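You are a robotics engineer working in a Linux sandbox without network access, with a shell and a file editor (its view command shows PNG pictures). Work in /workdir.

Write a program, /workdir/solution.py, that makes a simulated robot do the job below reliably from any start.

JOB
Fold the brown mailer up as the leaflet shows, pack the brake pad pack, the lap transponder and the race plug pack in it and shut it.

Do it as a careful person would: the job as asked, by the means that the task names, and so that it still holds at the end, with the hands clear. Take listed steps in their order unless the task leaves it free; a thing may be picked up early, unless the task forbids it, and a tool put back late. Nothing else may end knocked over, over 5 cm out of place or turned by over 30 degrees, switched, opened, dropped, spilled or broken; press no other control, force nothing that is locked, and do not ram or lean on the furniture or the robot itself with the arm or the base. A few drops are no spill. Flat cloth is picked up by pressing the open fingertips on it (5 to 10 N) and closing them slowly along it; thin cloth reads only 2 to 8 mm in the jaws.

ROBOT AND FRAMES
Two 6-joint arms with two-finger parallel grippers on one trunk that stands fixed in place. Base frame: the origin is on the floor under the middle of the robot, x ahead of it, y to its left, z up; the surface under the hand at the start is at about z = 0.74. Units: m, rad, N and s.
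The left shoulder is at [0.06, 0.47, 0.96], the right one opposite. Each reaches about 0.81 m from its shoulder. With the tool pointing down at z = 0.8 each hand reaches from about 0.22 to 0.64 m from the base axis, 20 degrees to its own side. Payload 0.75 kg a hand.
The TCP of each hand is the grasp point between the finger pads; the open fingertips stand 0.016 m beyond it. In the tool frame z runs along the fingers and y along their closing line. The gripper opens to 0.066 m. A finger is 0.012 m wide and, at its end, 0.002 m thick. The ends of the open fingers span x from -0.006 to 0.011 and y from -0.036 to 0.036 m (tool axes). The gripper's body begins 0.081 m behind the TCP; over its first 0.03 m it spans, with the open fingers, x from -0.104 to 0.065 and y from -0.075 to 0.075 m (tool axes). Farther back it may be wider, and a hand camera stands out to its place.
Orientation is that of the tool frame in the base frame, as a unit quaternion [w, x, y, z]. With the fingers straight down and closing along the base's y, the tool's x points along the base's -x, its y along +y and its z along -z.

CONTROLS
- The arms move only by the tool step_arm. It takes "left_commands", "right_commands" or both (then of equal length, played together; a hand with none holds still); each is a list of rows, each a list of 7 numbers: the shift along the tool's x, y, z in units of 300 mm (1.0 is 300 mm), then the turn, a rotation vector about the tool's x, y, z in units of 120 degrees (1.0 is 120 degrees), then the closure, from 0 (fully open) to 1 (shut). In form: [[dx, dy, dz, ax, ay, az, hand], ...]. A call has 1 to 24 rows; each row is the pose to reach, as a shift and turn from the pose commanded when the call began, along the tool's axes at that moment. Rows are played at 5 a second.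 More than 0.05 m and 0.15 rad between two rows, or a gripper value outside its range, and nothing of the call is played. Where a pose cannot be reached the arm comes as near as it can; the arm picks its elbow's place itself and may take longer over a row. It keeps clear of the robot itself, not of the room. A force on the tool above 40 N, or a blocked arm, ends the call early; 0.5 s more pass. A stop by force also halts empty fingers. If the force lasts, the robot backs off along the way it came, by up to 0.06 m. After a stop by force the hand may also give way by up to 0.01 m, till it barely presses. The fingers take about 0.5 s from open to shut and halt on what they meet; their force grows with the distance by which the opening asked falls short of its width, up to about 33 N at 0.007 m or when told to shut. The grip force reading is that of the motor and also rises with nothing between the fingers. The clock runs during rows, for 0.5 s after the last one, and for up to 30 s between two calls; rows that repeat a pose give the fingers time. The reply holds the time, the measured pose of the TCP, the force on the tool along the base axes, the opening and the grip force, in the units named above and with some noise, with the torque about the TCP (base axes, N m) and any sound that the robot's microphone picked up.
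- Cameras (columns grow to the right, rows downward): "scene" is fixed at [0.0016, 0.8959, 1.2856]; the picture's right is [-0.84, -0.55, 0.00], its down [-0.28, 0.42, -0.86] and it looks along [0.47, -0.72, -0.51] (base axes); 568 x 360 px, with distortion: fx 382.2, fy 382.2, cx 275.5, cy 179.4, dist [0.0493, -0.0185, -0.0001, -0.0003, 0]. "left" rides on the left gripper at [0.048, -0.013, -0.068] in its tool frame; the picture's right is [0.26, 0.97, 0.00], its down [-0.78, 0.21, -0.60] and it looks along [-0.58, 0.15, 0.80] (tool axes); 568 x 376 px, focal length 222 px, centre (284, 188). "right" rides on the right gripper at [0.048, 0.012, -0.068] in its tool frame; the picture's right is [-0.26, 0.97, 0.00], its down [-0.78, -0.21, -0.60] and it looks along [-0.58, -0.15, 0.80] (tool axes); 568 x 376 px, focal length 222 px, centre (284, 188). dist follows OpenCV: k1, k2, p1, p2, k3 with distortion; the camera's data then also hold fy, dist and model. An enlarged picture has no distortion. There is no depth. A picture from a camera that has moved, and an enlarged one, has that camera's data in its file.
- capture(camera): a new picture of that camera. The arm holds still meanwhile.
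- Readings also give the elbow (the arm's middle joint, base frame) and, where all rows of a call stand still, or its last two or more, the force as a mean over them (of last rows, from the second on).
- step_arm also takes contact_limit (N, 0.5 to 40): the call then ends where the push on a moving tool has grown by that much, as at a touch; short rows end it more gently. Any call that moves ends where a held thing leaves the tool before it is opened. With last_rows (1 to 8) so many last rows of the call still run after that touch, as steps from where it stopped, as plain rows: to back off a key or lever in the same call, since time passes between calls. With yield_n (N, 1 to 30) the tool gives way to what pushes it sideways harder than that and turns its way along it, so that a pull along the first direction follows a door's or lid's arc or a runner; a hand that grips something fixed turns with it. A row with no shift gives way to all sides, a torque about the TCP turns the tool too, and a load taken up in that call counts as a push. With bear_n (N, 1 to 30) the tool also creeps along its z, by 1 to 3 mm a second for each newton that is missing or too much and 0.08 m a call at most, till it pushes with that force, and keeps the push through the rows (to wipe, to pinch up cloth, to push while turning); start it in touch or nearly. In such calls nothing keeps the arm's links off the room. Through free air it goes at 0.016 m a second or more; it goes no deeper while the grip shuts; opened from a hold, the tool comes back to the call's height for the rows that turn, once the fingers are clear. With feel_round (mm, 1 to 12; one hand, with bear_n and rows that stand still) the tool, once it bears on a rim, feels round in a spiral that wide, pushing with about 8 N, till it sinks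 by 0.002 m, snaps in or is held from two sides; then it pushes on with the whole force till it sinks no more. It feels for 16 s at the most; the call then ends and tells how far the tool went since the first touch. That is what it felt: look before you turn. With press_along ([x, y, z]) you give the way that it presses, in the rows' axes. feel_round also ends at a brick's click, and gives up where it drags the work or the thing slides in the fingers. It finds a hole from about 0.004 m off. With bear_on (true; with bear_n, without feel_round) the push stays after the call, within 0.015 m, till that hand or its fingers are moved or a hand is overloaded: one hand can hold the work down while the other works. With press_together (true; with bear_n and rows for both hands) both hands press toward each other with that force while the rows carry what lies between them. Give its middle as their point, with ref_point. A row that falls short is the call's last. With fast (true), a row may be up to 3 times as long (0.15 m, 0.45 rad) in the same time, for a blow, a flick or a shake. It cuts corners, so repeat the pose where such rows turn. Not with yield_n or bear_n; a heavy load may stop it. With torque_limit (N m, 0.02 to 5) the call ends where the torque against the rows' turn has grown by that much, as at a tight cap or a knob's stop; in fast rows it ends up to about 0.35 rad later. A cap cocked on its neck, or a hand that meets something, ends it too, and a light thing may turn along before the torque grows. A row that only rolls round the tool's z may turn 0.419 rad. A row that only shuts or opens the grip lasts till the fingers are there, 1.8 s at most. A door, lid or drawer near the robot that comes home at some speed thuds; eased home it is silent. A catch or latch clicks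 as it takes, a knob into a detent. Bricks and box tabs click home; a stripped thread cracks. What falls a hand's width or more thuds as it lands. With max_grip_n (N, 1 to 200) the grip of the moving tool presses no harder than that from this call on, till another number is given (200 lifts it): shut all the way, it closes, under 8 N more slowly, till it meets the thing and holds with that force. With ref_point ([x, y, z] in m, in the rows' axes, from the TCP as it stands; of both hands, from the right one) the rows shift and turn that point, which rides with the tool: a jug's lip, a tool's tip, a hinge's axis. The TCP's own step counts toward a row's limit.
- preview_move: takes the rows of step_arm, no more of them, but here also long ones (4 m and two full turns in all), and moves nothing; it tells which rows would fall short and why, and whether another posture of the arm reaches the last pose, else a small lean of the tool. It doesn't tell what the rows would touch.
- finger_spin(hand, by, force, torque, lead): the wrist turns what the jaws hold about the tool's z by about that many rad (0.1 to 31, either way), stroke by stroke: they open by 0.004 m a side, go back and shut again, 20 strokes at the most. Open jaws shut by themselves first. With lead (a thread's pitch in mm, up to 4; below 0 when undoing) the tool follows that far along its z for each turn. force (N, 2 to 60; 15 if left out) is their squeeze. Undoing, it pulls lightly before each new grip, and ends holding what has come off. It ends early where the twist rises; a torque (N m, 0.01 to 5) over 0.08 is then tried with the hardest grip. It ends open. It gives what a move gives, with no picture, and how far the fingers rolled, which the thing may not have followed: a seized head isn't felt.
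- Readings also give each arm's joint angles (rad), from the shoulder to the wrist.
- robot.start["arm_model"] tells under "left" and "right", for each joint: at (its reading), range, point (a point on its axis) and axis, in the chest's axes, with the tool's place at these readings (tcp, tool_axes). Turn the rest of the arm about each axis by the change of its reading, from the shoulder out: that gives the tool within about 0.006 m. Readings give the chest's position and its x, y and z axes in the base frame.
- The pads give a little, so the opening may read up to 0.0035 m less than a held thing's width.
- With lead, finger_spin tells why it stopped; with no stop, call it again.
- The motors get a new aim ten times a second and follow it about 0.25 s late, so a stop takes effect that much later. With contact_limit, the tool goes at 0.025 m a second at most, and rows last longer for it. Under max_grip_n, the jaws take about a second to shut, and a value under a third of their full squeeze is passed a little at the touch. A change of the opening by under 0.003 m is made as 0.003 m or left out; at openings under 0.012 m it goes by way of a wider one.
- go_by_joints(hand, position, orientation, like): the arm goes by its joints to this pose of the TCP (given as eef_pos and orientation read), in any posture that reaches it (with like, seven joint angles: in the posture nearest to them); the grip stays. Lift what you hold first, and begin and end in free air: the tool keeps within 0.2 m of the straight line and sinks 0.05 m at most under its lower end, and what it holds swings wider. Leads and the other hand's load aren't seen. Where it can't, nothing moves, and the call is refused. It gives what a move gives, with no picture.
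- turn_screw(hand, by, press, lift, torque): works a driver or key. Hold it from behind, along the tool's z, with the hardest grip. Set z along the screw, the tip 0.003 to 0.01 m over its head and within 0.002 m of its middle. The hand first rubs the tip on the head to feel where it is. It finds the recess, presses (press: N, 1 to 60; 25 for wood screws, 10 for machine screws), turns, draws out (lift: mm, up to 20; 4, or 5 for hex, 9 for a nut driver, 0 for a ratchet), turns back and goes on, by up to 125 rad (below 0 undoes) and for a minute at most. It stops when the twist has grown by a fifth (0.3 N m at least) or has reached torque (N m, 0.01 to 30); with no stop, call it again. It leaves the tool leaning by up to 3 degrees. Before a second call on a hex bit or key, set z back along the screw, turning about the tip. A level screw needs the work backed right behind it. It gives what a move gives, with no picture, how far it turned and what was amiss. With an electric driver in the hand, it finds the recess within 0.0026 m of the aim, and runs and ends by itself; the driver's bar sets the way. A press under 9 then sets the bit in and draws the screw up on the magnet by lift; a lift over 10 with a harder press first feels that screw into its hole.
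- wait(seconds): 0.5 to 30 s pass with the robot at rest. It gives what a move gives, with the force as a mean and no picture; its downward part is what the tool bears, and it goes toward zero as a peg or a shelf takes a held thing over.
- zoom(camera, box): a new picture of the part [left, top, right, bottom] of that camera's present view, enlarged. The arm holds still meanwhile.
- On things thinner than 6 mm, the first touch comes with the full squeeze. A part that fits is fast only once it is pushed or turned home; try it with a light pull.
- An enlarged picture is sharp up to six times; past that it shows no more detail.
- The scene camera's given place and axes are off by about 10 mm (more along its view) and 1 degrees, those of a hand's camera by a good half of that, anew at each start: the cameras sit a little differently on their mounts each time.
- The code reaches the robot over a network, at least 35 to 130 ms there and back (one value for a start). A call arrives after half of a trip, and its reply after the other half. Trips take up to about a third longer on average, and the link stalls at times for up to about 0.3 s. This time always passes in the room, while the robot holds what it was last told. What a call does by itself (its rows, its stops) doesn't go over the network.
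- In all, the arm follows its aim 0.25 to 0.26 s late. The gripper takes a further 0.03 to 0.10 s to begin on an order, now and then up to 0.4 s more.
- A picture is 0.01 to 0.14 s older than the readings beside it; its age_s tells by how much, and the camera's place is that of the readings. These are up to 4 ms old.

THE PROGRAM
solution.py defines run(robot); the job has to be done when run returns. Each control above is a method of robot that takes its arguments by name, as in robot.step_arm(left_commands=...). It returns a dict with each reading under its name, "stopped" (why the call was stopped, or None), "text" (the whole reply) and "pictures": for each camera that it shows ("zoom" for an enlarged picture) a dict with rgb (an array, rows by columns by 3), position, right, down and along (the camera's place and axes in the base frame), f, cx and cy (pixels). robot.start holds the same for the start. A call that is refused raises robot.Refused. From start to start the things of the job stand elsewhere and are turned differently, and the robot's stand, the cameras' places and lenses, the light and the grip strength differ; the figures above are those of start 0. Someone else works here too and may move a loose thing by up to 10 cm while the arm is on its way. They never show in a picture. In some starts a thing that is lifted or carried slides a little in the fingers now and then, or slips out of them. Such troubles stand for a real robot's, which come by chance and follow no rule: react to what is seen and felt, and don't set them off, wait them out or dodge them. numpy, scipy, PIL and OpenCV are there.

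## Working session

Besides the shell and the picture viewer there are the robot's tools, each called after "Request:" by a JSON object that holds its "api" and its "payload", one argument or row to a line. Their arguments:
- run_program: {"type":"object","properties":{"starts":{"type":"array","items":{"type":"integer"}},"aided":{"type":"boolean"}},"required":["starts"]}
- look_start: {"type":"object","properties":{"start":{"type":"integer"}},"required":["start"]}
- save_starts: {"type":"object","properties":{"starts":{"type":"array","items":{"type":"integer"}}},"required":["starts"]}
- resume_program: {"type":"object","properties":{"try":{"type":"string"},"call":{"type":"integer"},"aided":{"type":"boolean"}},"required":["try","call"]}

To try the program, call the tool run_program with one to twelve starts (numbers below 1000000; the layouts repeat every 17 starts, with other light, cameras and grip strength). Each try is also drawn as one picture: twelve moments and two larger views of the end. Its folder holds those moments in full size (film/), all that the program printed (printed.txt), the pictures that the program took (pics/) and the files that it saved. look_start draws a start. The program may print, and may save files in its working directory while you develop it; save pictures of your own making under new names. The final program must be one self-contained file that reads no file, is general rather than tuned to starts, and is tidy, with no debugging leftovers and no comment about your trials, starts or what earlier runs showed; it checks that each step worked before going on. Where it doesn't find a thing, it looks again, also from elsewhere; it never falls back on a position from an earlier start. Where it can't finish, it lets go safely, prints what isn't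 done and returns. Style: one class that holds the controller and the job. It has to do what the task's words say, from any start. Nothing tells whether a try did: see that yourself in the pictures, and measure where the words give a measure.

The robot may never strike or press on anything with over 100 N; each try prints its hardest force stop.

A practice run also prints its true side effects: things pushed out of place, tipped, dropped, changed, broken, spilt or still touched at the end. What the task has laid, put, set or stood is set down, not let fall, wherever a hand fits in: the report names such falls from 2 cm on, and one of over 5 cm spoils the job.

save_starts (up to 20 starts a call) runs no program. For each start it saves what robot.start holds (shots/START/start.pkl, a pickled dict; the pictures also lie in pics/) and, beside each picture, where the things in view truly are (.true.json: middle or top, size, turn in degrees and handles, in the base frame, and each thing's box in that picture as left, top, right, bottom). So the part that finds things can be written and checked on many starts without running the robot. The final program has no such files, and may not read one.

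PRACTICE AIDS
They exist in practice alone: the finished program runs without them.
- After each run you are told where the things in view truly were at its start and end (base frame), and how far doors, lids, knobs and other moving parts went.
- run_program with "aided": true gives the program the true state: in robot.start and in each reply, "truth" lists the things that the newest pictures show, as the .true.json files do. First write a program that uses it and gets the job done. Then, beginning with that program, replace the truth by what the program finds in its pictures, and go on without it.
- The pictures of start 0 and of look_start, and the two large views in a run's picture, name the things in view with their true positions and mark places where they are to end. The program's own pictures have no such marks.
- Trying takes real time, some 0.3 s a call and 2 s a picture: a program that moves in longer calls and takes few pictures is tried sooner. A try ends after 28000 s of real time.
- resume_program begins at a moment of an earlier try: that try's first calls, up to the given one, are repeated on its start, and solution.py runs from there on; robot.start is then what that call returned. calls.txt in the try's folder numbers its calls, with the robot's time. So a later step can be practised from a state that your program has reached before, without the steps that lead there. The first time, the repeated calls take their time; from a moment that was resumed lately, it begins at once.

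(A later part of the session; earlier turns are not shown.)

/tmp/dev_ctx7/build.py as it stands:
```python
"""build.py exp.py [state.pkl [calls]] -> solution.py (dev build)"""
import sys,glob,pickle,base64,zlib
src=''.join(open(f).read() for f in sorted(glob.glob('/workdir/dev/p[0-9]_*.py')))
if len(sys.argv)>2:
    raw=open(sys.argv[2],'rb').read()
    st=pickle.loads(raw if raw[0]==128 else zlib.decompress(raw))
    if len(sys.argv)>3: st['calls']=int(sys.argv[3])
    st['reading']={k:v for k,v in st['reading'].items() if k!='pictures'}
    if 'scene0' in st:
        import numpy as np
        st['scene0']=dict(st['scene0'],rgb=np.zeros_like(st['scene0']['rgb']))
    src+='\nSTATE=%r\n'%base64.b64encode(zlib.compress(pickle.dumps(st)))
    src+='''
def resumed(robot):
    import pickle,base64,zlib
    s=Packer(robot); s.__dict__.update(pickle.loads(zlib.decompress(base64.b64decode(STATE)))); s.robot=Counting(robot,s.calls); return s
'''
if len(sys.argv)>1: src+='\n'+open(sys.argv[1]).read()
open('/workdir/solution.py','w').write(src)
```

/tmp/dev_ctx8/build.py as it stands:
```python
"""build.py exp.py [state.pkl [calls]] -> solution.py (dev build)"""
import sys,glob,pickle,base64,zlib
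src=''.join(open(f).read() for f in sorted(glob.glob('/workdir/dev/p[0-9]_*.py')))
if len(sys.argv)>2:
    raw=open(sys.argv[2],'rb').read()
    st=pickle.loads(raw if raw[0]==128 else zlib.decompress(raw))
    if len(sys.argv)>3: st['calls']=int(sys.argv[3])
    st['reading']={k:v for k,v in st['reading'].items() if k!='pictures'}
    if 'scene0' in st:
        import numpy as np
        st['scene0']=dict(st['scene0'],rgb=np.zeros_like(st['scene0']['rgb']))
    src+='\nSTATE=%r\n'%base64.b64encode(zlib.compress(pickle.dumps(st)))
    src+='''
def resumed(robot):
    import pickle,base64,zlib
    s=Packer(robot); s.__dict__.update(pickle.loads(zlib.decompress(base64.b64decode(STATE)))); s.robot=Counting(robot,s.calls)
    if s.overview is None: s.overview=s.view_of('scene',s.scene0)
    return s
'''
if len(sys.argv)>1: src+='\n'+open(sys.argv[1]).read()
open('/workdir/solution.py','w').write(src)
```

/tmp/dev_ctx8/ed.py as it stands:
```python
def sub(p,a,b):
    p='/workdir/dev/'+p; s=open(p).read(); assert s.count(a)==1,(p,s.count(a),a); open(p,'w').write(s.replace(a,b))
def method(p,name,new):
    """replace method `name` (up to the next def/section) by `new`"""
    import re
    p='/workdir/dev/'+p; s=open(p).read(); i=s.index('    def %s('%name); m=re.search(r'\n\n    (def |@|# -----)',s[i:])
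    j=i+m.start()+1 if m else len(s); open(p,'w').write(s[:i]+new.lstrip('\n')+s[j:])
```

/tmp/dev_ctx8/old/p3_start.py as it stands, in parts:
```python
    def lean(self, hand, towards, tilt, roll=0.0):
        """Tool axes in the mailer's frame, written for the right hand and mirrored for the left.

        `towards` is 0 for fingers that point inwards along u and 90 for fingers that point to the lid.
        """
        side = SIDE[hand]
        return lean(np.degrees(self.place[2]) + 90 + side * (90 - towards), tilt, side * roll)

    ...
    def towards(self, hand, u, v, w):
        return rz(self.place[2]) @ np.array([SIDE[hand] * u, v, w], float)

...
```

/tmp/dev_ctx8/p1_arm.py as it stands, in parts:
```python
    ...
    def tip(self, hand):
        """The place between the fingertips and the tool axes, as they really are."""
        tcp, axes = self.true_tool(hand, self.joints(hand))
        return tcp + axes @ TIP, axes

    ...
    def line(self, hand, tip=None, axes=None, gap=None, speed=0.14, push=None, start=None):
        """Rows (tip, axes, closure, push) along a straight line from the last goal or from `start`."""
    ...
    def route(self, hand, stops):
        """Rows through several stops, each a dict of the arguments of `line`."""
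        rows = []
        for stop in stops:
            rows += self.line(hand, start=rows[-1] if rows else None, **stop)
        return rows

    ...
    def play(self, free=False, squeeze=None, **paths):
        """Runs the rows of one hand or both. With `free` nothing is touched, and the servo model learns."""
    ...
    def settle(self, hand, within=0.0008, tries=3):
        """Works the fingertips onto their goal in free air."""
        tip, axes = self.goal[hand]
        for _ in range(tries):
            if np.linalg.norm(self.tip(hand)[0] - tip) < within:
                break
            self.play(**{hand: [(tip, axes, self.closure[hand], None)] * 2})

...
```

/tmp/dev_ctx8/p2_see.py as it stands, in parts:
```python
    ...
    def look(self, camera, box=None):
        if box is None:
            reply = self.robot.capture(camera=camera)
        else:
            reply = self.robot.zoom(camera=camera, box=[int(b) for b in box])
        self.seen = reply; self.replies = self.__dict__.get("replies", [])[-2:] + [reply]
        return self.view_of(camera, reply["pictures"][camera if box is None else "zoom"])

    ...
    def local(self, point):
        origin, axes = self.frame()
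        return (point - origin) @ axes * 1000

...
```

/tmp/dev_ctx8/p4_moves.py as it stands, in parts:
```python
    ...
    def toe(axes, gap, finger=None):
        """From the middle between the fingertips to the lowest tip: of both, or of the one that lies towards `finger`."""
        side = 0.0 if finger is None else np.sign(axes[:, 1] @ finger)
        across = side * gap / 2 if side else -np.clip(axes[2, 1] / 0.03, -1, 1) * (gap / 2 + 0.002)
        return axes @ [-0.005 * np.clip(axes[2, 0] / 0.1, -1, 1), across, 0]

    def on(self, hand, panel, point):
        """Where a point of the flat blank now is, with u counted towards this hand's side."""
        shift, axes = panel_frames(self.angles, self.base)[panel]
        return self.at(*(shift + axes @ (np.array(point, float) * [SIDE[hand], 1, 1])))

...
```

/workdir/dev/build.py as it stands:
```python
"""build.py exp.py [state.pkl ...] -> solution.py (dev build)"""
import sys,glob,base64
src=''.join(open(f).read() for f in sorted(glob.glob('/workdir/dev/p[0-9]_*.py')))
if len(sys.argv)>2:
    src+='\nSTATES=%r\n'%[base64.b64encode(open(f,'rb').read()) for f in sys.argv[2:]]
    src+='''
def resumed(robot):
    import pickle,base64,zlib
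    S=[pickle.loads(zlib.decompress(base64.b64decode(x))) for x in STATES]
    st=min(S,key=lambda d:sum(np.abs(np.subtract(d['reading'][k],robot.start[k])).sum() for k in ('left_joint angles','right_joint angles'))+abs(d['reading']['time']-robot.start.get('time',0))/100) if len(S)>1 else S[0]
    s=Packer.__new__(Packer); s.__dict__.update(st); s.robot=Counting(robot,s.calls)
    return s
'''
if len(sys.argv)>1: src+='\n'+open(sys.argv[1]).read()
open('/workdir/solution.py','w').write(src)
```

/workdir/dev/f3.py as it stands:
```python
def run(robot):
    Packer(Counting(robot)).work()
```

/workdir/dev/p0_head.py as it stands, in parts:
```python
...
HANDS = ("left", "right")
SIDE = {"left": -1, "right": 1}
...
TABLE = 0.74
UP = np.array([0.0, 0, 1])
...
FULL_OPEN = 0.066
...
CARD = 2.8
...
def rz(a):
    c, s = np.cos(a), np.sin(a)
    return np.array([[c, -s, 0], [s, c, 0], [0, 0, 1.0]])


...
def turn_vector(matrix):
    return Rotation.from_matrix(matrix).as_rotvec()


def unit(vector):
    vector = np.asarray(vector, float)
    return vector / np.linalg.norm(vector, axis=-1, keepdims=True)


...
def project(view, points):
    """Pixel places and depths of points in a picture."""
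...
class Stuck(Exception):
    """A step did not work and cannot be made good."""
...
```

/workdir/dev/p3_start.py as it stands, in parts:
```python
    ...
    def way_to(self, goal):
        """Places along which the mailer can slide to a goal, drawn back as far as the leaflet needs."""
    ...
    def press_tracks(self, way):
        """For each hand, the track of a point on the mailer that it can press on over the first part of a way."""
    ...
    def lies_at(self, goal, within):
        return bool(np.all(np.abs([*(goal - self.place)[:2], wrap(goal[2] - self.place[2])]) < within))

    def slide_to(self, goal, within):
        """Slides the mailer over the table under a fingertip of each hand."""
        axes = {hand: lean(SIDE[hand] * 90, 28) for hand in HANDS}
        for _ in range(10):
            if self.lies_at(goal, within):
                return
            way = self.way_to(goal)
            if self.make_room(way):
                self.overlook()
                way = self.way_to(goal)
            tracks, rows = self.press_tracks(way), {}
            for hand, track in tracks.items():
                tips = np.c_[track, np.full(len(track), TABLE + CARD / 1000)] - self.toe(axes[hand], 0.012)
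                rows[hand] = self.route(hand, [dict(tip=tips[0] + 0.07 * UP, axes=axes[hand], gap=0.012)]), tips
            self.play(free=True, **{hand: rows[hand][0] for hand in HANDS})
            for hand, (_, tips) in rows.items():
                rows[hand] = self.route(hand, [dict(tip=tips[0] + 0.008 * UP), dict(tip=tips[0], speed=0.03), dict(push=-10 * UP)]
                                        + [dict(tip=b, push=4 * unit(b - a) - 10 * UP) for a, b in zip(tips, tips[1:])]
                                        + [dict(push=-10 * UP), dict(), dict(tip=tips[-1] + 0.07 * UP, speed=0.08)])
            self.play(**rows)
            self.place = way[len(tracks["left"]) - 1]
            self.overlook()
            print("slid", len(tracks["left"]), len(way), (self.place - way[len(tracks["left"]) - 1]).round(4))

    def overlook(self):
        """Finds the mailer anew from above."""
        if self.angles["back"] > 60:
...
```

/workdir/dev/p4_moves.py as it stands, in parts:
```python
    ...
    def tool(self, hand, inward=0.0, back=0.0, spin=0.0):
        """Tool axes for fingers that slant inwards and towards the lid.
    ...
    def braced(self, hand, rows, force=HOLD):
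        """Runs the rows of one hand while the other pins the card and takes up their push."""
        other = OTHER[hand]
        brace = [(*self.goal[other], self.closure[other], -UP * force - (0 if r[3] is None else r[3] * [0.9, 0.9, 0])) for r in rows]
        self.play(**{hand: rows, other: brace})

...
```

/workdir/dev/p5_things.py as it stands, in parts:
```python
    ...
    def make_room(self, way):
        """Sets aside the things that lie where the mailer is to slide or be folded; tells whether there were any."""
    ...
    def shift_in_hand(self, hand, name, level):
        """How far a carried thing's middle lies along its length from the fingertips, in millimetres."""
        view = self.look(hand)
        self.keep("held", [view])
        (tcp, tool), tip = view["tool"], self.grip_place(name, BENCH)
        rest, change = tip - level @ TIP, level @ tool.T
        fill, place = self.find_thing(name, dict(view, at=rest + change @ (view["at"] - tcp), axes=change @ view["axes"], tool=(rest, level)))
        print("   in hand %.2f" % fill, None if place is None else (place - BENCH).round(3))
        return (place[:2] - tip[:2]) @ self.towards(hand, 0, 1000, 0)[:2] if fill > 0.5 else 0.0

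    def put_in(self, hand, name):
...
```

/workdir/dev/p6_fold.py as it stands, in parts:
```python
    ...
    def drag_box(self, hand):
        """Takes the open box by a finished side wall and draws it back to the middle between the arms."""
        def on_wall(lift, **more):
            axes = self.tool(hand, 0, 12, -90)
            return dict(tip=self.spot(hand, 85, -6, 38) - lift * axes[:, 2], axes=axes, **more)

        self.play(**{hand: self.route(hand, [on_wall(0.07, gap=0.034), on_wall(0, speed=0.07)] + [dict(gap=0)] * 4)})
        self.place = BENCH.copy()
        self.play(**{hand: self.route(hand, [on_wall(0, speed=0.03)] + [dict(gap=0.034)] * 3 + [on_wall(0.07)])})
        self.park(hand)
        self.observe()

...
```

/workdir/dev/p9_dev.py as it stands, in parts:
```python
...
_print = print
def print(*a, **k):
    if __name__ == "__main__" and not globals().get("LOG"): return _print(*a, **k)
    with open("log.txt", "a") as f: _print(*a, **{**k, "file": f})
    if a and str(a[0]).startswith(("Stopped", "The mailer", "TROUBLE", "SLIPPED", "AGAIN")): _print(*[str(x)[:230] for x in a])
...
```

View /tmp/a.png

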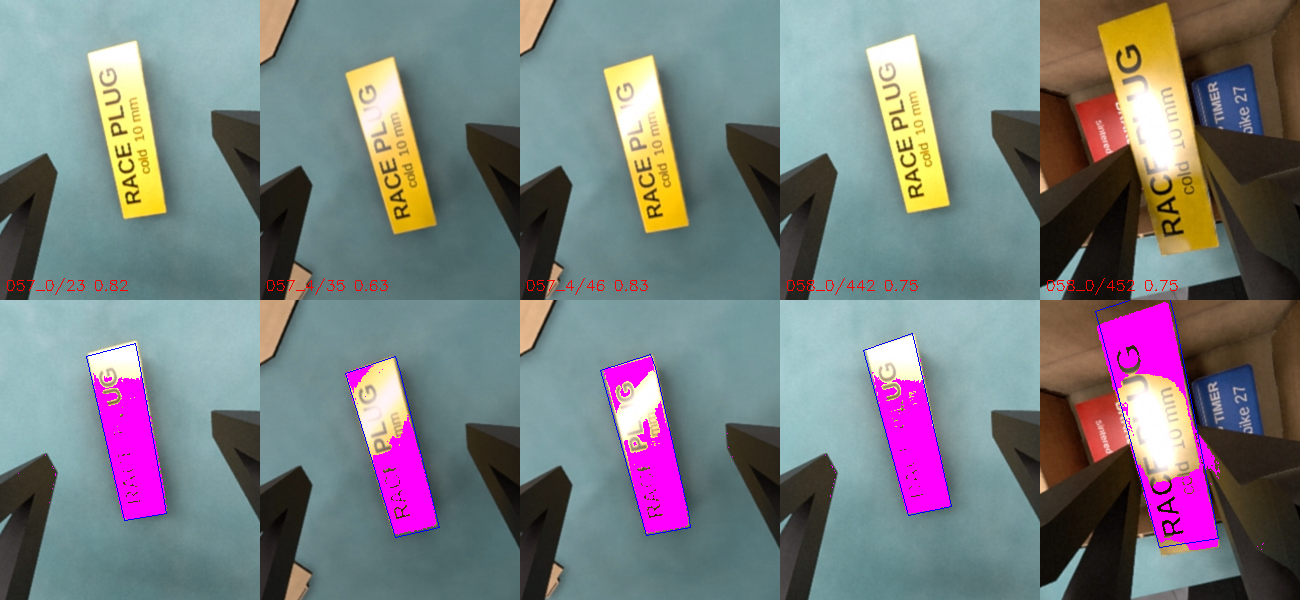

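```bash
cd /workdir; cat > /tmp/e1.py <<'EOF'
exec(open('/workdir/dev/ed.py').read())
method('p3_start.py','slide_to','''
    def slide_to(self, goal, within):
        """Slides the mailer over the table under a fingertip of each hand. It lags behind them, so this takes several goes."""
        axes = {hand: lean(SIDE[hand] * 90, 28) for hand in HANDS}
        for attempt in range(18):
            if self.lies_at(goal, np.multiply(within, max(1, attempt / 8))):
                return
            way = self.way_to(goal)
            if self.make_room(way):
                self.overlook()
                way = self.way_to(goal)
            tracks = {hand: np.c_[track, np.full(len(track), TABLE + CARD / 1000)] - self.toe(axes[hand], 0.012)
                      for hand, track in self.press_tracks(way[:30]).items()}
            self.play(free=True, **{hand: self.line(hand, tips[0] + 0.07 * UP, axes[hand], 0.012) for hand, tips in tracks.items()})
            travel, rows = {hand: np.linalg.norm(tips[-1] - tips[0]) for hand, tips in tracks.items()}, {}
            for hand, tips in tracks.items():
                force = 5 + 9 * travel[hand] / max(travel.values())
                slide = [dict(tip=b, push=force * (0.5 * unit(b - a) - UP)) for a, b in zip(tips, tips[1:])]
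                rows[hand] = self.route(hand, [dict(tip=tips[0] + 0.008 * UP), dict(tip=tips[0], speed=0.03), dict(push=-force * UP),
                                               *slide, slide[-1], dict(push=-force * UP), dict(), dict(tip=tips[-1] + 0.07 * UP, speed=0.08)])
            self.play(**rows)
            self.place = way[len(tracks["left"]) - 1]
            self.overlook()
            print("slid", len(tracks["left"]), len(way), (self.place - way[len(tracks["left"]) - 1]).round(4))
        raise Stuck("the mailer could not be slid into place")
''')
sub('p6_fold.py','[on_wall(0, speed=0.03)] + [dict(gap=0.034)]','[on_wall(0, speed=0.03)] * 4 + [dict(gap=0.034)]')
sub('p5_things.py','''        return (place[:2] - tip[:2]) @ self.towards(hand, 0, 1000, 0)[:2] if fill > 0.5 else 0.0
''','''        shift = (place[:2] - tip[:2]) @ self.towards(hand, 0, 1000, 0)[:2] if fill > 0.5 else 0.0
        return shift - np.clip(shift, -2, 2)
''')
EOF
python3 /tmp/e1.py; python3 dev/build.py dev/f3.py; python3 dev/lint.py | grep -v "^unused"
```

```text
bad call come 1591
no attr told 1977
```

Request:
{"api": "run_program", "payload": {
  "starts": [2,7,13,8,9,10],
  "aided": true
}}

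```text
start 2: the program ran to its end; ended at 892 s after 479 calls; force stops 0; side effects: none; picture: runs/060_start2/film.png
truly, at the start (base frame, m): brown mailer middle [0.293, -0.065, 0.741], turned -105.0 degrees; brake pad pack middle [0.364, 0.303, 0.748], turned 111.0 degrees; brown mailer inside top [0.297, -0.066, 0.743], turned -105.0 degrees; lap transponder middle [0.271, -0.397, 0.749], turned -169.0 degrees; race plug pack middle [0.394, -0.286, 0.751], turned 20.0 degrees; brown mailer left outer wall middle [0.324, 0.049, 0.741], turned to -0.0 degrees (shut 90.0, open 0.0); brown mailer left back ear middle [0.401, 0.018, 0.741], turned to 0.0 degrees (shut 90.0, open 0.0); brown mailer left wall top middle [0.333, 0.08, 0.741], turned to 0.0 degrees (shut 90.0, open 0.0); brown mailer left inner wall middle [0.341, 0.111, 0.741], turned to 0.0 degrees (shut 90.0, open 0.0); brown mailer back wall middle [0.373, -0.087, 0.741], turned to -0.0 degrees (shut 90.0, open 0.0); brown mailer left front ear middle [0.242, 0.061, 0.741], turned to -0.0 degrees (shut 90.0, open 0.0); brown mailer left lid wing middle [0.479, -0.014, 0.741], turned to 0.0 degrees (shut 90.0, open 0.0); brown mailer right lid wing middle [0.427, -0.204, 0.741], turned to 0.0 degrees (shut 90.0, open 0.0); brown mailer front wall middle [0.213, -0.043, 0.741], turned to 0.0 degrees (shut 90.0, open 0.0); brown mailer lid middle [0.452, -0.109, 0.741], turned to -0.0 degrees (shut 90.0, open 0.0); brown mailer right back ear middle [0.343, -0.192, 0.741], turned to 0.0 degrees (shut 90.0, open 0.0)
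truly, at the end (base frame, m): brown mailer middle [0.395, 0.002, 0.741], turned -88.0 degrees; brown mailer left wall top middle [0.392, 0.087, 0.801], turned to 80.3 degrees (shut 90.0, open 0.0); brown mailer right wall top middle [0.398, -0.083, 0.801], turned to 80.8 degrees (shut 90.0, open 0.0); brown mailer left outer wall middle [0.392, 0.091, 0.771], turned to 89.6 degrees (shut 90.0, open 0.0); brown mailer left inner wall middle [0.392, 0.083, 0.773], turned to 98.9 degrees (shut 90.0, open 0.0); brown mailer right outer wall middle [0.399, -0.086, 0.771], turned to 89.6 degrees (shut 90.0, open 0.0); brown mailer right inner wall middle [0.398, -0.079, 0.773], turned to 98.4 degrees (shut 90.0, open 0.0); brown mailer lid middle [0.396, 0.002, 0.798], turned to 91.5 degrees (shut 90.0, open 0.0); brown mailer front wall middle [0.341, 0.0, 0.771], turned to 89.4 degrees (shut 90.0, open 0.0); brown mailer back wall middle [0.449, 0.004, 0.771], turned to 91.0 degrees (shut 90.0, open 0.0); mailer leaflet middle [0.661, -0.216, 0.873], turned -101.0 degrees
truly, parts that move: brown mailer left outer wall turns from 90 (shut) to 0 (open) degrees: -0 at the start, -0 to 90.4 on the way, 89.6 at the end; brown mailer left back ear turns from 90 (shut) to 0 (open) degrees: 0 at the start, -27.8 to 159.3 on the way, 89.5 at the end; brown mailer left wall top turns from 90 (shut) to 0 (open) degrees: 0 at the start, -0.4 to 98.7 on the way, 80.3 at the end; brown mailer left inner wall turns from 90 (shut) to 0 (open) degrees: 0 at the start, 0 to 103.7 on the way, 98.9 at the end; brown mailer back wall turns from 90 (shut) to 0 (open) degrees: -0 at the start, -0 to 148.3 on the way, 91 at the end; brown mailer left front ear turns from 90 (shut) to 0 (open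) degrees: -0 at the start, -37.9 to 158.8 on the way, 89.5 at the end; brown mailer left lid wing turns from 90 (shut) to 0 (open) degrees: 0 at the start, -0.6 to 153.8 on the way, 89 at the end; brown mailer right lid wing turns from 90 (shut) to 0 (open) degrees: 0 at the start, 0 to 151.7 on the way, 89.7 at the end
The mailer is folded, packed and shut.

start 7: the program ran to its end; ended at 822 s after 464 calls; force stops 0; side effects: none; picture: runs/060_start7/film.png
truly, at the start (base frame, m): brown mailer middle [0.307, -0.162, 0.741], turned -102.0 degrees; brake pad pack middle [0.426, 0.186, 0.748], turned -173.0 degrees; brown mailer inside top [0.311, -0.163, 0.743], turned -102.0 degrees; lap transponder middle [0.445, -0.453, 0.749], turned 169.0 degrees; race plug pack middle [0.231, -0.442, 0.751], turned 79.0 degrees; brown mailer left front ear middle [0.249, -0.039, 0.741], turned to -0.0 degrees (shut 90.0, open 0.0); brown mailer left outer wall middle [0.331, -0.047, 0.741], turned to -0.0 degrees (shut 90.0, open 0.0); brown mailer left wall top middle [0.338, -0.014, 0.741], turned to 0.0 degrees (shut 90.0, open 0.0); brown mailer left inner wall middle [0.344, 0.017, 0.741], turned to 0.0 degrees (shut 90.0, open 0.0); brown mailer front wall middle [0.225, -0.145, 0.741], turned to -0.0 degrees (shut 90.0, open 0.0); brown mailer left back ear middle [0.409, -0.073, 0.741], turned to 0.0 degrees (shut 90.0, open 0.0); brown mailer right inner wall middle [0.269, -0.341, 0.741], turned to 0.0 degrees (shut 90.0, open 0.0); brown mailer right wall top middle [0.276, -0.31, 0.741], turned to 0.0 degrees (shut 90.0, open 0.0); brown mailer back wall middle [0.389, -0.179, 0.741], turned to -0.0 degrees (shut 90.0, open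 0.0); brown mailer right outer wall middle [0.283, -0.278, 0.741], turned to -0.0 degrees (shut 90.0, open 0.0); brown mailer right back ear middle [0.365, -0.285, 0.741], turned to 0.0 degrees (shut 90.0, open 0.0)
truly, at the end (base frame, m): brown mailer middle [0.393, -0.008, 0.741], turned -87.0 degrees; brown mailer left wall top middle [0.39, 0.077, 0.801], turned to 82.1 degrees (shut 90.0, open 0.0); brown mailer right wall top middle [0.397, -0.093, 0.801], turned to 80.6 degrees (shut 90.0, open 0.0); brown mailer left outer wall middle [0.389, 0.08, 0.771], turned to 89.6 degrees (shut 90.0, open 0.0); brown mailer left lid wing middle [0.39, 0.069, 0.778], turned to 90.0 degrees (shut 90.0, open 0.0); brown mailer left inner wall middle [0.39, 0.073, 0.772], turned to 97.1 degrees (shut 90.0, open 0.0); brown mailer right outer wall middle [0.397, -0.097, 0.771], turned to 89.6 degrees (shut 90.0, open 0.0); brown mailer right lid wing middle [0.397, -0.085, 0.778], turned to 91.0 degrees (shut 90.0, open 0.0); brown mailer right inner wall middle [0.397, -0.089, 0.773], turned to 98.6 degrees (shut 90.0, open 0.0); brown mailer lid middle [0.394, -0.008, 0.799], turned to 89.9 degrees (shut 90.0, open 0.0); brown mailer tuck flap middle [0.342, -0.01, 0.772], turned to 89.7 degrees (shut 90.0, open 0.0); brown mailer front wall middle [0.339, -0.01, 0.771], turned to 89.2 degrees (shut 90.0, open 0.0); brown mailer back wall middle [0.447, -0.006, 0.771], turned to 91.2 degrees (shut 90.0, open 0.0); mailer leaflet middle [0.752, -0.23, 0.873], turned -92.0 degrees
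truly, parts that move: brown mailer left front ear turns from 90 (shut) to 0 (open) degrees: -0 at the start, -37.1 to 159 on the way, 89.9 at the end; brown mailer left outer wall turns from 90 (shut) to 0 (open) degrees: -0 at the start, -0 to 90.4 on the way, 89.6 at the end; brown mailer left wall top turns from 90 (shut) to 0 (open) degrees: 0 at the start, -0.4 to 98.4 on the way, 82.1 at the end; brown mailer left inner wall turns from 90 (shut) to 0 (open) degrees: 0 at the start, 0 to 101.5 on the way, 97.1 at the end; brown mailer front wall turns from 90 (shut) to 0 (open) degrees: -0 at the start, -0 to 149.1 on the way, 89.2 at the end; brown mailer left back ear turns from 90 (shut) to 0 (open) degrees: 0 at the start, -28.2 to 160.5 on the way, 90 at the end; brown mailer right inner wall turns from 90 (shut) to 0 (open) degrees: 0 at the start, 0 to 108.7 on the way, 98.6 at the end; brown mailer right wall top turns from 90 (shut) to 0 (open) degrees: 0 at the start, -0.4 to 98.4 on the way, 80.6 at the end
The mailer is folded, packed and shut.

start 13: the program ran to its end; ended at 848 s after 476 calls; force stops 0; side effects: none; picture: runs/060_start13/film.png
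truly, at the start (base frame, m): brown mailer middle [0.332, -0.048, 0.741], turned -109.0 degrees; brake pad pack middle [0.39, 0.221, 0.748], turned 121.0 degrees; brown mailer inside top [0.336, -0.049, 0.743], turned -109.0 degrees; lap transponder middle [0.36, -0.365, 0.749], turned 113.0 degrees; race plug pack middle [0.387, -0.457, 0.751], turned -20.0 degrees; brown mailer left front ear middle [0.289, 0.081, 0.741], turned to -0.0 degrees (shut 90.0, open 0.0); brown mailer front wall middle [0.253, -0.021, 0.741], turned to 0.0 degrees (shut 90.0, open 0.0); brown mailer left outer wall middle [0.37, 0.064, 0.741], turned to -0.0 degrees (shut 90.0, open 0.0); brown mailer left wall top middle [0.38, 0.095, 0.741], turned to 0.0 degrees (shut 90.0, open 0.0); brown mailer left inner wall middle [0.391, 0.126, 0.741], turned to 0.0 degrees (shut 90.0, open 0.0); brown mailer left back ear middle [0.445, 0.029, 0.741], turned to 0.0 degrees (shut 90.0, open 0.0); brown mailer back wall middle [0.411, -0.075, 0.741], turned to -0.0 degrees (shut 90.0, open 0.0); brown mailer right front ear middle [0.219, -0.125, 0.741], turned to -0.0 degrees (shut 90.0, open 0.0); brown mailer right outer wall middle [0.294, -0.16, 0.741], turned to -0.0 degrees (shut 90.0, open 0.0); brown mailer right lid wing middle [0.458, -0.194, 0.741], turned to 0.0 degrees (shut 90.0, open 0.0); brown mailer right wall top middle [0.284, -0.191, 0.741], turned to 0.0 degrees (shut 90.0, open 0.0)
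truly, at the end (base frame, m): brown mailer middle [0.398, -0.003, 0.741], turned -89.0 degrees; brown mailer left wall top middle [0.396, 0.082, 0.801], turned to 80.9 degrees (shut 90.0, open 0.0); brown mailer right wall top middle [0.399, -0.088, 0.801], turned to 80.5 degrees (shut 90.0, open 0.0); brown mailer left outer wall middle [0.396, 0.085, 0.771], turned to 89.6 degrees (shut 90.0, open 0.0); brown mailer right outer wall middle [0.399, -0.092, 0.771], turned to 89.6 degrees (shut 90.0, open 0.0); brown mailer left lid wing middle [0.397, 0.074, 0.777], turned to 89.8 degrees (shut 90.0, open 0.0); brown mailer left inner wall middle [0.396, 0.078, 0.773], turned to 98.3 degrees (shut 90.0, open 0.0); brown mailer right lid wing middle [0.4, -0.08, 0.777], turned to 89.9 degrees (shut 90.0, open 0.0); brown mailer right inner wall middle [0.399, -0.084, 0.773], turned to 98.7 degrees (shut 90.0, open 0.0); brown mailer lid middle [0.398, -0.003, 0.799], turned to 91.0 degrees (shut 90.0, open 0.0); brown mailer front wall middle [0.343, -0.004, 0.771], turned to 89.3 degrees (shut 90.0, open 0.0); brown mailer tuck flap middle [0.346, -0.004, 0.771], turned to 88.5 degrees (shut 90.0, open 0.0); brown mailer back wall middle [0.451, -0.002, 0.771], turned to 91.1 degrees (shut 90.0, open 0.0); mailer leaflet middle [0.703, -0.182, 0.873], turned -97.0 degrees
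truly, parts that move: brown mailer left front ear turns from 90 (shut) to 0 (open) degrees: -0 at the start, -33.2 to 160.1 on the way, 89.5 at the end; brown mailer front wall turns from 90 (shut) to 0 (open) degrees: 0 at the start, 0 to 148.2 on the way, 89.3 at the end; brown mailer left outer wall turns from 90 (shut) to 0 (open) degrees: -0 at the start, -0 to 90.4 on the way, 89.6 at the end; brown mailer left wall top turns from 90 (shut) to 0 (open) degrees: 0 at the start, -0.4 to 98.3 on the way, 80.9 at the end; brown mailer left inner wall turns from 90 (shut) to 0 (open) degrees: 0 at the start, 0 to 99.8 on the way, 98.3 at the end; brown mailer left back ear turns from 90 (shut) to 0 (open) degrees: 0 at the start, -28 to 160.4 on the way, 89.5 at the end; brown mailer back wall turns from 90 (shut) to 0 (open) degrees: -0 at the start, -0 to 148.4 on the way, 91.1 at the end; brown mailer right front ear turns from 90 (shut) to 0 (open) degrees: -0 at the start, -33.2 to 160.8 on the way, 89.5 at the end
The mailer is folded, packed and shut.

start 8: the program ran to its end; ended at 176 s after 132 calls; force stops 0; side effects: none; picture: runs/060_start8/film.png
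truly, at the start (base frame, m): brown mailer middle [0.371, -0.079, 0.741], turned -109.0 degrees; brake pad pack middle [0.504, 0.258, 0.748], turned -168.0 degrees; brown mailer inside top [0.374, -0.08, 0.743], turned -109.0 degrees; lap transponder middle [0.604, -0.308, 0.749], turned -151.0 degrees; race plug pack middle [0.42, -0.351, 0.751], turned 123.0 degrees; brown mailer left front ear middle [0.329, 0.051, 0.741], turned to -0.0 degrees (shut 90.0, open 0.0); brown mailer front wall middle [0.292, -0.051, 0.741], turned to 0.0 degrees (shut 90.0, open 0.0); brown mailer right wall top middle [0.321, -0.221, 0.741], turned to 0.0 degrees (shut 90.0, open 0.0); brown mailer right inner wall middle [0.31, -0.252, 0.741], turned to 0.0 degrees (shut 90.0, open 0.0); brown mailer right outer wall middle [0.332, -0.19, 0.741], turned to -0.0 degrees (shut 90.0, open 0.0); brown mailer left outer wall middle [0.409, 0.033, 0.741], turned to -0.0 degrees (shut 90.0, open 0.0); brown mailer left wall top middle [0.42, 0.064, 0.741], turned to 0.0 degrees (shut 90.0, open 0.0); brown mailer right back ear middle [0.412, -0.208, 0.741], turned to 0.0 degrees (shut 90.0, open 0.0); brown mailer left inner wall middle [0.431, 0.094, 0.741], turned to 0.0 degrees (shut 90.0, open 0.0); brown mailer right front ear middle [0.257, -0.154, 0.741], turned to -0.0 degrees (shut 90.0, open 0.0); brown mailer right lid wing middle [0.495, -0.227, 0.741], turned to 0.0 degrees (shut 90.0, open 0.0)
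truly, at the end (base frame, m): brown mailer middle [0.372, -0.012, 0.741], turned -89.0 degrees; brake pad pack middle [0.534, 0.275, 0.748], turned -168.0 degrees; brown mailer inside top [0.376, -0.012, 0.743], turned -89.0 degrees; lap transponder middle [0.604, -0.308, 0.749], turned -151.0 degrees; race plug pack middle [0.42, -0.351, 0.751], turned 123.0 degrees; brown mailer back wall middle [0.455, -0.01, 0.741], turned to -0.0 degrees (shut 90.0, open 0.0); brown mailer lid middle [0.537, -0.008, 0.742], turned to 0.0 degrees (shut 90.0, open 0.0); brown mailer left back ear middle [0.451, 0.099, 0.742], turned to 0.1 degrees (shut 90.0, open 0.0); brown mailer right back ear middle [0.456, -0.118, 0.742], turned to 0.1 degrees (shut 90.0, open 0.0); brown mailer left lid wing middle [0.535, 0.091, 0.742], turned to 0.1 degrees (shut 90.0, open 0.0); brown mailer right lid wing middle [0.54, -0.106, 0.742], turned to 0.1 degrees (shut 90.0, open 0.0); brown mailer left outer wall middle [0.369, 0.106, 0.742], turned to 0.1 degrees (shut 90.0, open 0.0); brown mailer tuck flap middle [0.615, -0.006, 0.742], turned to -0.0 degrees (shut 90.0, open 0.0); brown mailer right outer wall middle [0.374, -0.13, 0.742], turned to 0.1 degrees (shut 90.0, open 0.0); brown mailer front wall middle [0.288, -0.014, 0.742], turned to 0.1 degrees (shut 90.0, open 0.0); brown mailer left wall top middle [0.368, 0.139, 0.742], turned to -0.1 degrees (shut 90.0, open 0.0)
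truly, parts that move: brown mailer left front ear turns from 90 (shut) to 0 (open) degrees: -0 at the start, -0 to -0 on the way, 0 at the end; brown mailer front wall turns from 90 (shut) to 0 (open) degrees: 0 at the start, 0 to 0.1 on the way, 0.1 at the end; brown mailer right wall top turns from 90 (shut) to 0 (open) degrees: 0 at the start, -0.1 to 0 on the way, -0 at the end; brown mailer right inner wall turns from 90 (shut) to 0 (open) degrees: 0 at the start, 0 to 0.1 on the way, 0 at the end; brown mailer right outer wall turns from 90 (shut) to 0 (open) degrees: -0 at the start, -0 to 0.2 on the way, 0.1 at the end; brown mailer left outer wall turns from 90 (shut) to 0 (open) degrees: -0 at the start, -0 to 0.1 on the way, 0.1 at the end; brown mailer left wall top turns from 90 (shut) to 0 (open) degrees: 0 at the start, -0.1 to 0 on the way, -0.1 at the end; brown mailer right back ear turns from 90 (shut) to 0 (open) degrees: 0 at the start, 0 to 0.1 on the way, 0.1 at the end
Stopped: the front edge did not come up. Not done: the front and back walls; the ears; the side walls; packing the brake pad pack; packing the lap transponder; packing the race plug pack; the lid's wings; shutting the lid.

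start 9: the program ran to its end; ended at 825 s after 460 calls; force stops 0; side effects: none; picture: runs/060_start9/film.png
truly, at the start (base frame, m): brown mailer middle [0.289, -0.092, 0.741], turned -91.0 degrees; brake pad pack middle [0.464, 0.287, 0.748], turned 44.0 degrees; brown mailer inside top [0.293, -0.092, 0.743], turned -91.0 degrees; lap transponder middle [0.386, -0.411, 0.749], turned -176.0 degrees; race plug pack middle [0.273, -0.49, 0.751], turned -62.0 degrees; brown mailer left outer wall middle [0.291, 0.026, 0.741], turned to -0.0 degrees (shut 90.0, open 0.0); brown mailer left wall top middle [0.292, 0.059, 0.741], turned to 0.0 degrees (shut 90.0, open 0.0); brown mailer left front ear middle [0.209, 0.018, 0.741], turned to -0.0 degrees (shut 90.0, open 0.0); brown mailer left inner wall middle [0.293, 0.091, 0.741], turned to 0.0 degrees (shut 90.0, open 0.0); brown mailer left back ear middle [0.373, 0.016, 0.741], turned to 0.0 degrees (shut 90.0, open 0.0); brown mailer front wall middle [0.206, -0.09, 0.741], turned to -0.0 degrees (shut 90.0, open 0.0); brown mailer back wall middle [0.373, -0.093, 0.741], turned to -0.0 degrees (shut 90.0, open 0.0); brown mailer left lid wing middle [0.457, 0.004, 0.741], turned to 0.0 degrees (shut 90.0, open 0.0); brown mailer lid middle [0.455, -0.094, 0.741], turned to -0.0 degrees (shut 90.0, open 0.0); brown mailer right outer wall middle [0.287, -0.21, 0.741], turned to -0.0 degrees (shut 90.0, open 0.0); brown mailer right front ear middle [0.205, -0.199, 0.741], turned to -0.0 degrees (shut 90.0, open 0.0)
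truly, at the end (base frame, m): brown mailer middle [0.395, -0.001, 0.741], turned -89.0 degrees; brown mailer left wall top middle [0.393, 0.084, 0.801], turned to 84.7 degrees (shut 90.0, open 0.0); brown mailer right wall top middle [0.397, -0.087, 0.801], turned to 81.5 degrees (shut 90.0, open 0.0); brown mailer left outer wall middle [0.393, 0.087, 0.771], turned to 89.6 degrees (shut 90.0, open 0.0); brown mailer left lid wing middle [0.394, 0.075, 0.777], turned to 90.9 degrees (shut 90.0, open 0.0); brown mailer right outer wall middle [0.397, -0.09, 0.771], turned to 89.6 degrees (shut 90.0, open 0.0); brown mailer left inner wall middle [0.393, 0.08, 0.772], turned to 94.6 degrees (shut 90.0, open 0.0); brown mailer right lid wing middle [0.397, -0.079, 0.777], turned to 89.2 degrees (shut 90.0, open 0.0); brown mailer right inner wall middle [0.397, -0.083, 0.773], turned to 97.7 degrees (shut 90.0, open 0.0); brown mailer lid middle [0.395, -0.001, 0.798], turned to 91.3 degrees (shut 90.0, open 0.0); brown mailer front wall middle [0.34, -0.003, 0.771], turned to 89.3 degrees (shut 90.0, open 0.0); brown mailer tuck flap middle [0.344, -0.003, 0.77], turned to 88.3 degrees (shut 90.0, open 0.0); brown mailer back wall middle [0.448, 0.0, 0.771], turned to 91.2 degrees (shut 90.0, open 0.0)
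truly, parts that move: brown mailer left outer wall turns from 90 (shut) to 0 (open) degrees: -0 at the start, -0 to 90.5 on the way, 89.6 at the end; brown mailer left wall top turns from 90 (shut) to 0 (open) degrees: 0 at the start, -0.4 to 99.2 on the way, 84.7 at the end; brown mailer left front ear turns from 90 (shut) to 0 (open) degrees: -0 at the start, -33.6 to 159.6 on the way, 89.8 at the end; brown mailer left inner wall turns from 90 (shut) to 0 (open) degrees: 0 at the start, 0 to 101.8 on the way, 94.6 at the end; brown mailer left back ear turns from 90 (shut) to 0 (open) degrees: 0 at the start, -29.1 to 158.6 on the way, 89.7 at the end; brown mailer front wall turns from 90 (shut) to 0 (open) degrees: -0 at the start, -0 to 148.3 on the way, 89.3 at the end; brown mailer back wall turns from 90 (shut) to 0 (open) degrees: -0 at the start, -0 to 148.7 on the way, 91.2 at the end; brown mailer left lid wing turns from 90 (shut) to 0 (open) degrees: 0 at the start, -1 to 154.2 on the way, 90.9 at the end
The mailer is folded, packed and shut.

start 10: the program ran to its end; ended at 919 s after 512 calls; force stops 0; side effects: none; picture: runs/060_start10/film.png
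truly, at the start (base frame, m): brown mailer middle [0.313, 0.008, 0.741], turned -106.0 degrees; brake pad pack middle [0.423, 0.289, 0.748], turned 158.0 degrees; brown mailer inside top [0.316, 0.007, 0.743], turned -106.0 degrees; lap transponder middle [0.517, -0.174, 0.749], turned -13.0 degrees; race plug pack middle [0.397, -0.292, 0.751], turned 153.0 degrees; brown mailer right back ear middle [0.361, -0.119, 0.741], turned to 0.0 degrees (shut 90.0, open 0.0); brown mailer right lid wing middle [0.444, -0.133, 0.741], turned to 0.0 degrees (shut 90.0, open 0.0); brown mailer right outer wall middle [0.28, -0.105, 0.741], turned to -0.0 degrees (shut 90.0, open 0.0); brown mailer right wall top middle [0.27, -0.137, 0.741], turned to 0.0 degrees (shut 90.0, open 0.0); brown mailer right inner wall middle [0.261, -0.167, 0.741], turned to 0.0 degrees (shut 90.0, open 0.0); brown mailer back wall middle [0.393, -0.015, 0.741], turned to -0.0 degrees (shut 90.0, open 0.0); brown mailer lid middle [0.471, -0.038, 0.741], turned to -0.0 degrees (shut 90.0, open 0.0); brown mailer left outer wall middle [0.346, 0.122, 0.741], turned to -0.0 degrees (shut 90.0, open 0.0); brown mailer left wall top middle [0.355, 0.153, 0.741], turned to 0.0 degrees (shut 90.0, open 0.0); brown mailer tuck flap middle [0.546, -0.06, 0.741], turned to -0.0 degrees (shut 90.0, open 0.0); brown mailer left front ear middle [0.264, 0.136, 0.741], turned to -0.0 degrees (shut 90.0, open 0.0)
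truly, at the end (base frame, m): brown mailer middle [0.382, -0.001, 0.741], turned -91.0 degrees; brown mailer left wall top middle [0.384, 0.084, 0.801], turned to 80.3 degrees (shut 90.0, open 0.0); brown mailer right wall top middle [0.381, -0.086, 0.801], turned to 79.8 degrees (shut 90.0, open 0.0); brown mailer left outer wall middle [0.384, 0.088, 0.771], turned to 89.6 degrees (shut 90.0, open 0.0); brown mailer left lid wing middle [0.384, 0.076, 0.777], turned to 90.1 degrees (shut 90.0, open 0.0); brown mailer left inner wall middle [0.384, 0.08, 0.773], turned to 98.9 degrees (shut 90.0, open 0.0); brown mailer right outer wall middle [0.381, -0.089, 0.771], turned to 89.6 degrees (shut 90.0, open 0.0); brown mailer right inner wall middle [0.381, -0.082, 0.773], turned to 99.4 degrees (shut 90.0, open 0.0); brown mailer lid middle [0.383, -0.001, 0.798], turned to 91.3 degrees (shut 90.0, open 0.0); brown mailer front wall middle [0.328, 0.0, 0.771], turned to 89.2 degrees (shut 90.0, open 0.0); brown mailer tuck flap middle [0.331, 0.0, 0.77], turned to 88.3 degrees (shut 90.0, open 0.0); brown mailer back wall middle [0.436, -0.002, 0.771], turned to 91.1 degrees (shut 90.0, open 0.0); mailer leaflet middle [0.739, -0.04, 0.873], turned -100.0 degrees
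truly, parts that move: brown mailer right back ear turns from 90 (shut) to 0 (open) degrees: 0 at the start, -28.3 to 160.1 on the way, 89.5 at the end; brown mailer right lid wing turns from 90 (shut) to 0 (open) degrees: 0 at the start, 0 to 153.8 on the way, 90.7 at the end; brown mailer right outer wall turns from 90 (shut) to 0 (open) degrees: -0 at the start, -0 to 90.5 on the way, 89.6 at the end; brown mailer right wall top turns from 90 (shut) to 0 (open) degrees: 0 at the start, -0.4 to 97.8 on the way, 79.8 at the end; brown mailer right inner wall turns from 90 (shut) to 0 (open) degrees: 0 at the start, 0 to 100.8 on the way, 99.4 at the end; brown mailer back wall turns from 90 (shut) to 0 (open) degrees: -0 at the start, -0 to 148.5 on the way, 91.1 at the end; brown mailer lid turns from 90 (shut) to 0 (open) degrees: -0 at the start, -8.5 to 91.3 on the way, 91.3 at the end; brown mailer left outer wall turns from 90 (shut) to 0 (open) degrees: -0 at the start, -0 to 90.4 on the way, 89.6 at the end
The mailer is folded, packed and shut.
```

```bash
cd /workdir; dev/keep.sh 060; cat > dev/keep.sh <<'EOF'
#!/bin/sh
for d in /workdir/runs/$1_start*; do n=$(basename $d | sed 's/start//'); mkdir -p /workdir/data/$n; cp $d/o*.pkl $d/s*.pkl $d/printed.txt $d/log.txt /workdir/data/$n/ 2>/dev/null; done
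EOF
dev/keep.sh 060; cut -c1-160 runs/060_start8/log.txt | head -32; grep -h -m1 -A1 "raised" runs/060_start*/log.txt runs/057_start*/printed.txt | cut -c1-110 | sed 's/ | .*//' | paste - -; du -sh data
```

```text
survey 0.89 24/0.09 54/0.20 26/0.12 81/0.10 72/0.15 135/0.12 172/0.21 170/0.12 208/0.23 232/0.12 305/0.12 50/0.14 52/0.12
   locate brake pad pack 0.96 [0.502 0.263 0.209]
   locate lap transponder 0.88 [ 0.606 -0.301  0.537]
   locate race plug pack 0.95 [ 0.423 -0.347  2.169]
pick brake pad pack left 0.87 [-0.001 -0.     0.006]
   lifted #28 l [-361.3   13.1   22.9]/[-0.1 -1.7 -4.6] g49.2 F[ 2. 10. -9.]
aside brake pad pack [0.53  0.28  0.215]
   locate brake pad pack 0.85 [0.53  0.28  0.233]
slid 17 17 [ 0.0043 -0.0086 -0.0526]
slid 5 5 [-0.0005 -0.0007 -0.0086]
survey 0.93 212/0.33 219/0.16 183/0.49 227/0.14 176/0.39 194/0.14 201/0.35 229/0.11 197/0.42 233/0.21 121/0.27 151/0.12 269/0.13 50/0.14 52/0.17
place [-0.0017 -0.0004 -0.0073] {'brake': array([0.53 , 0.28 , 0.233]), 'lap t': array([ 0.606, -0.301,  0.537]), 'race ': array([ 0.423, -0.347,  2.169])}
[ready t=77 #72] l [-150.   -5.  139.]/[0. 0. 0.] r [150.  -4. 138.]/[0. 0. 0.]
[obs t=85 #77] q1.00 moved [0. 1. 0.] back=-0 | l [ 5. 92.  4.]/[ 0.9 -0.  -1.8] r [  9. -79.  61.]/[-1.4 -0.6  1.4]
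[raised t=101 #84] l [ 6. 91.  5.]/[ 1.9 -0.4 -1.4] r [ 17. -12. 105.]/[15.8 25.9 -5.3]
[obs t=104 #89] q1.00 moved [-0. -2.  0.] back=-0 | l [ 6. 91.  4.]/[ 1.7 -0.2 -1.7] r [  3. -84.  45.]/[ 1.   0.3 -3.3]
[raised t=122 #97] l [ 6. 90.  4.]/[ 2.4 -1.6 -1.5] r [ 21.  -3. 110.]/[19.5 27.5 -7.8]
[obs t=126 #102] q1.00 moved [-1. -1.  0.] back=-0 | l [ 6. 90.  4.]/[ 2.2 -1.4 -1.9] r [  2. -84.  46.]/[ 1.   0.6 -3. ]
[raised t=145 #111] l [ 7. 90.  4.]/[ 3.2 -2.7 -1.5] r [ 21.   6. 116.]/[19.3 27.4 -9.4]
[obs t=148 #116] q1.00 moved [-1. -2.  1.] back=-0 | l [ 7. 90.  4.]/[ 3.  -2.5 -2. ] r [  2. -83.  45.]/[ 0.2  0.5 -3.4]
[raised t=167 #125] l [ 7. 89.  4.]/[ 4.  -3.8 -1.6] r [ 23.   7. 115.]/[ 20.9  28.1 -10.7]
[obs t=170 #130] q1.00 moved [-1. -2.  1.] back=-0 | l [ 7. 90.  4.]/[ 3.8 -3.6 -2. ] r [  3. -83.  44.]/[ 1.2 -0.4 -3.8]
Traceback (most recent call last):
  File "solution.py", line 1952, in work
    step()
    ~~~~^^
  File "solution.py", line 1914, in fold_walls
    self.until(lambda: self.angles["front"] > 78, self.fold_front, hand)
    ~~~~~~~~~~^^^^^^^^^^^^^^^^^^^^^^^^^^^^^^^^^^^^^^^^^^^^^^^^^^^^^^^^^^
  File "solution.py", line 1081, in until
    step(*arguments)
    ~~~~^^^^^^^^^^^^
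[raised t=144 #114] l [ 4. 94.  5.]/[ 0.2  1.9 -0.6] r [ -0. -31. 108.]/[ 0.2 -0.2 -1.7]	[obs t=148 #119] q0.99 moved [ 0. -0.  0.] back=15
--	[raised t=107 #87] l [ 6. 91.  6.]/[ 1.5 -0.5 -0.3] r [  1. -31. 107.]/[-0.3 -0.9 -2.8]
[obs t=110 #92] q0.97 moved [1. 1. 0.] back=15	--
[raised t=117 #90] l [ 6. 93.  6.]/[ 2.   1.2 -0. ] r [  2. -32. 108.]/[ 1.  -0.7 -2.5]	[obs t=120 #95] q0.98 moved [ 1. -1.  0.] back=15
--	[raised t=103 #85] l [ 6. 91.  6.]/[ 2.6 -0.7  0.4] r [  2. -35. 105.]/[-0.4 -0.9 -4.7]
[obs t=106 #90] q0.98 moved [ 0. -1.  0.] back=15	--
[raised t=101 #84] l [ 6. 91.  5.]/[ 1.9 -0.4 -1.4] r [ 17. -12. 105.]/[15.8 25.9 -5.3]	[obs t=104 #89] q1.00 moved [-0. -2.  0.] back=-0
--	[raised t=96 #83] l [ 5. 92.  6.]/[ 0.6  0.4 -0.1] r [  2. -35. 104.]/[ 2.8  3.7 -5. ]
[obs t=99 #88] q1.00 moved [ 0. -1.  0.] back=14	--
[raised t=177 #128] l [ 4. 93.  5.]/[ 1.5  1.5 -0.5] r [  0. -32. 106.]/[-0.6 -0.6 -4.4]	[obs t=180 #133] q0.99 moved [ 1. -2.  0.] back=16
--	[raised t=123 #92] l [ 4. 93.  5.]/[-0.   1.4 -0.5] r [  1. -32. 108.]/[ 0.1 -0.5 -2.4]
[obs t=126 #97] q1.00 moved [ 1. -1.  0.] back=16	--
[raised t=98 #83] l [ 6. 93.  5.]/[ 1.8  0.5 -0.7] r [  2. -33. 107.]/[ 0.8 -0.6 -2.8]	[obs t=101 #88] q1.00 moved [ 0. -2.  1.] back=15
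--	[raised t=139 #105] l [ 6. 93.  6.]/[ 1.3  1.3 -0.1] r [ -1. -32. 106.]/[-0.  -1.4 -4. ]
[obs t=142 #110] q0.99 moved [ 1.  1. -0.] back=13	
455M	data
```

```bash
cd /workdir; cat dev/pics.py; cat > dev/g8.py <<'EOF'
VERBOSE=True
def run(robot):
    s=resumed(robot); hand='right'; axes=s.tool(hand,0,7,0); edge=(0,-103.7); force=11
    along=s.towards(hand,0,1,0); touch=s.on(hand,'front',(*edge,0))-s.toe(axes,FULL_OPEN,-along); clear=touch-along*.008; down=-6*UP
    def w(l):
        t,A=s.tip(hand); _print(l,s.local(t+s.toe(A,FULL_OPEN,-along)).round(1),np.degrees(turn_vector(axes.T@A)).round(1),(np.array(s.reading['right_force'])@rz(s.place[2])).round(0))
        v=s.look(hand); p=project(v,t+s.toe(A,FULL_OPEN,-along))[0]; s.look(hand,[p[0]-75,p[1]-50,p[0]+75,p[1]+50])
    s.play(**{hand:s.route(hand,[dict(tip=clear+UP*.025,axes=axes,gap=FULL_OPEN),dict(tip=clear+UP*.005,speed=.07)])}); s.settle(hand); w('above')
    s.play(**{hand:s.route(hand,[dict(tip=clear,speed=.025),dict(push=down),dict(tip=touch,speed=.015,push=down)])}); w('touch')
    s.braced(hand,s.route(hand,[dict(push=along*force*k+down) for k in (.25,.5)])); w('half')
    s.braced(hand,s.route(hand,[dict(push=along*force*k+down) for k in (.75,1,1)])); w('full')
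    _print(s.error, s.servo, s.gauge)
EOF
python3 dev/build.py dev/g8.py data/060_8/s77.pkl
```

```text
"""pics.py run[_startN] first count cols [scale] [filter]: montage of the run's pictures (negative first counts from the end)"""
import sys,glob,cv2,numpy as np
r=sys.argv[1].split('_'); run=glob.glob('/workdir/runs/%03d_start%s'%(int(r[0]),r[1] if len(r)>1 else '*'))[0]; fs=sorted(glob.glob(run+'/pics/*.png'),key=lambda f:int(f.split('/')[-1].split('_')[0]))
if len(sys.argv)>6: fs=[f for f in fs if any(k in f.split('/')[-1] for k in sys.argv[6].split(','))]
a=int(sys.argv[2]); n=int(sys.argv[3]); c=int(sys.argv[4]); sc=float(sys.argv[5]) if len(sys.argv)>5 else 1
fs=fs[a:][:n]; ims=[cv2.resize(cv2.imread(f),None,fx=sc,fy=sc,interpolation=cv2.INTER_AREA) for f in fs]
h=max(i.shape[0] for i in ims);w=max(i.shape[1] for i in ims); W=np.zeros((h*((len(ims)+c-1)//c),w*c,3),'u1')
for k,(i,f) in enumerate(zip(ims,fs)):
    i=(255*(i/255.)**.8).astype('u1'); cv2.putText(i,f.split('/')[-1][:-4],(3,14),0,.45,(0,255,255),1); W[k//c*h:k//c*h+i.shape[0],k%c*w:k%c*w+i.shape[1]]=i
cv2.imwrite('/tmp/a.png',W)
```

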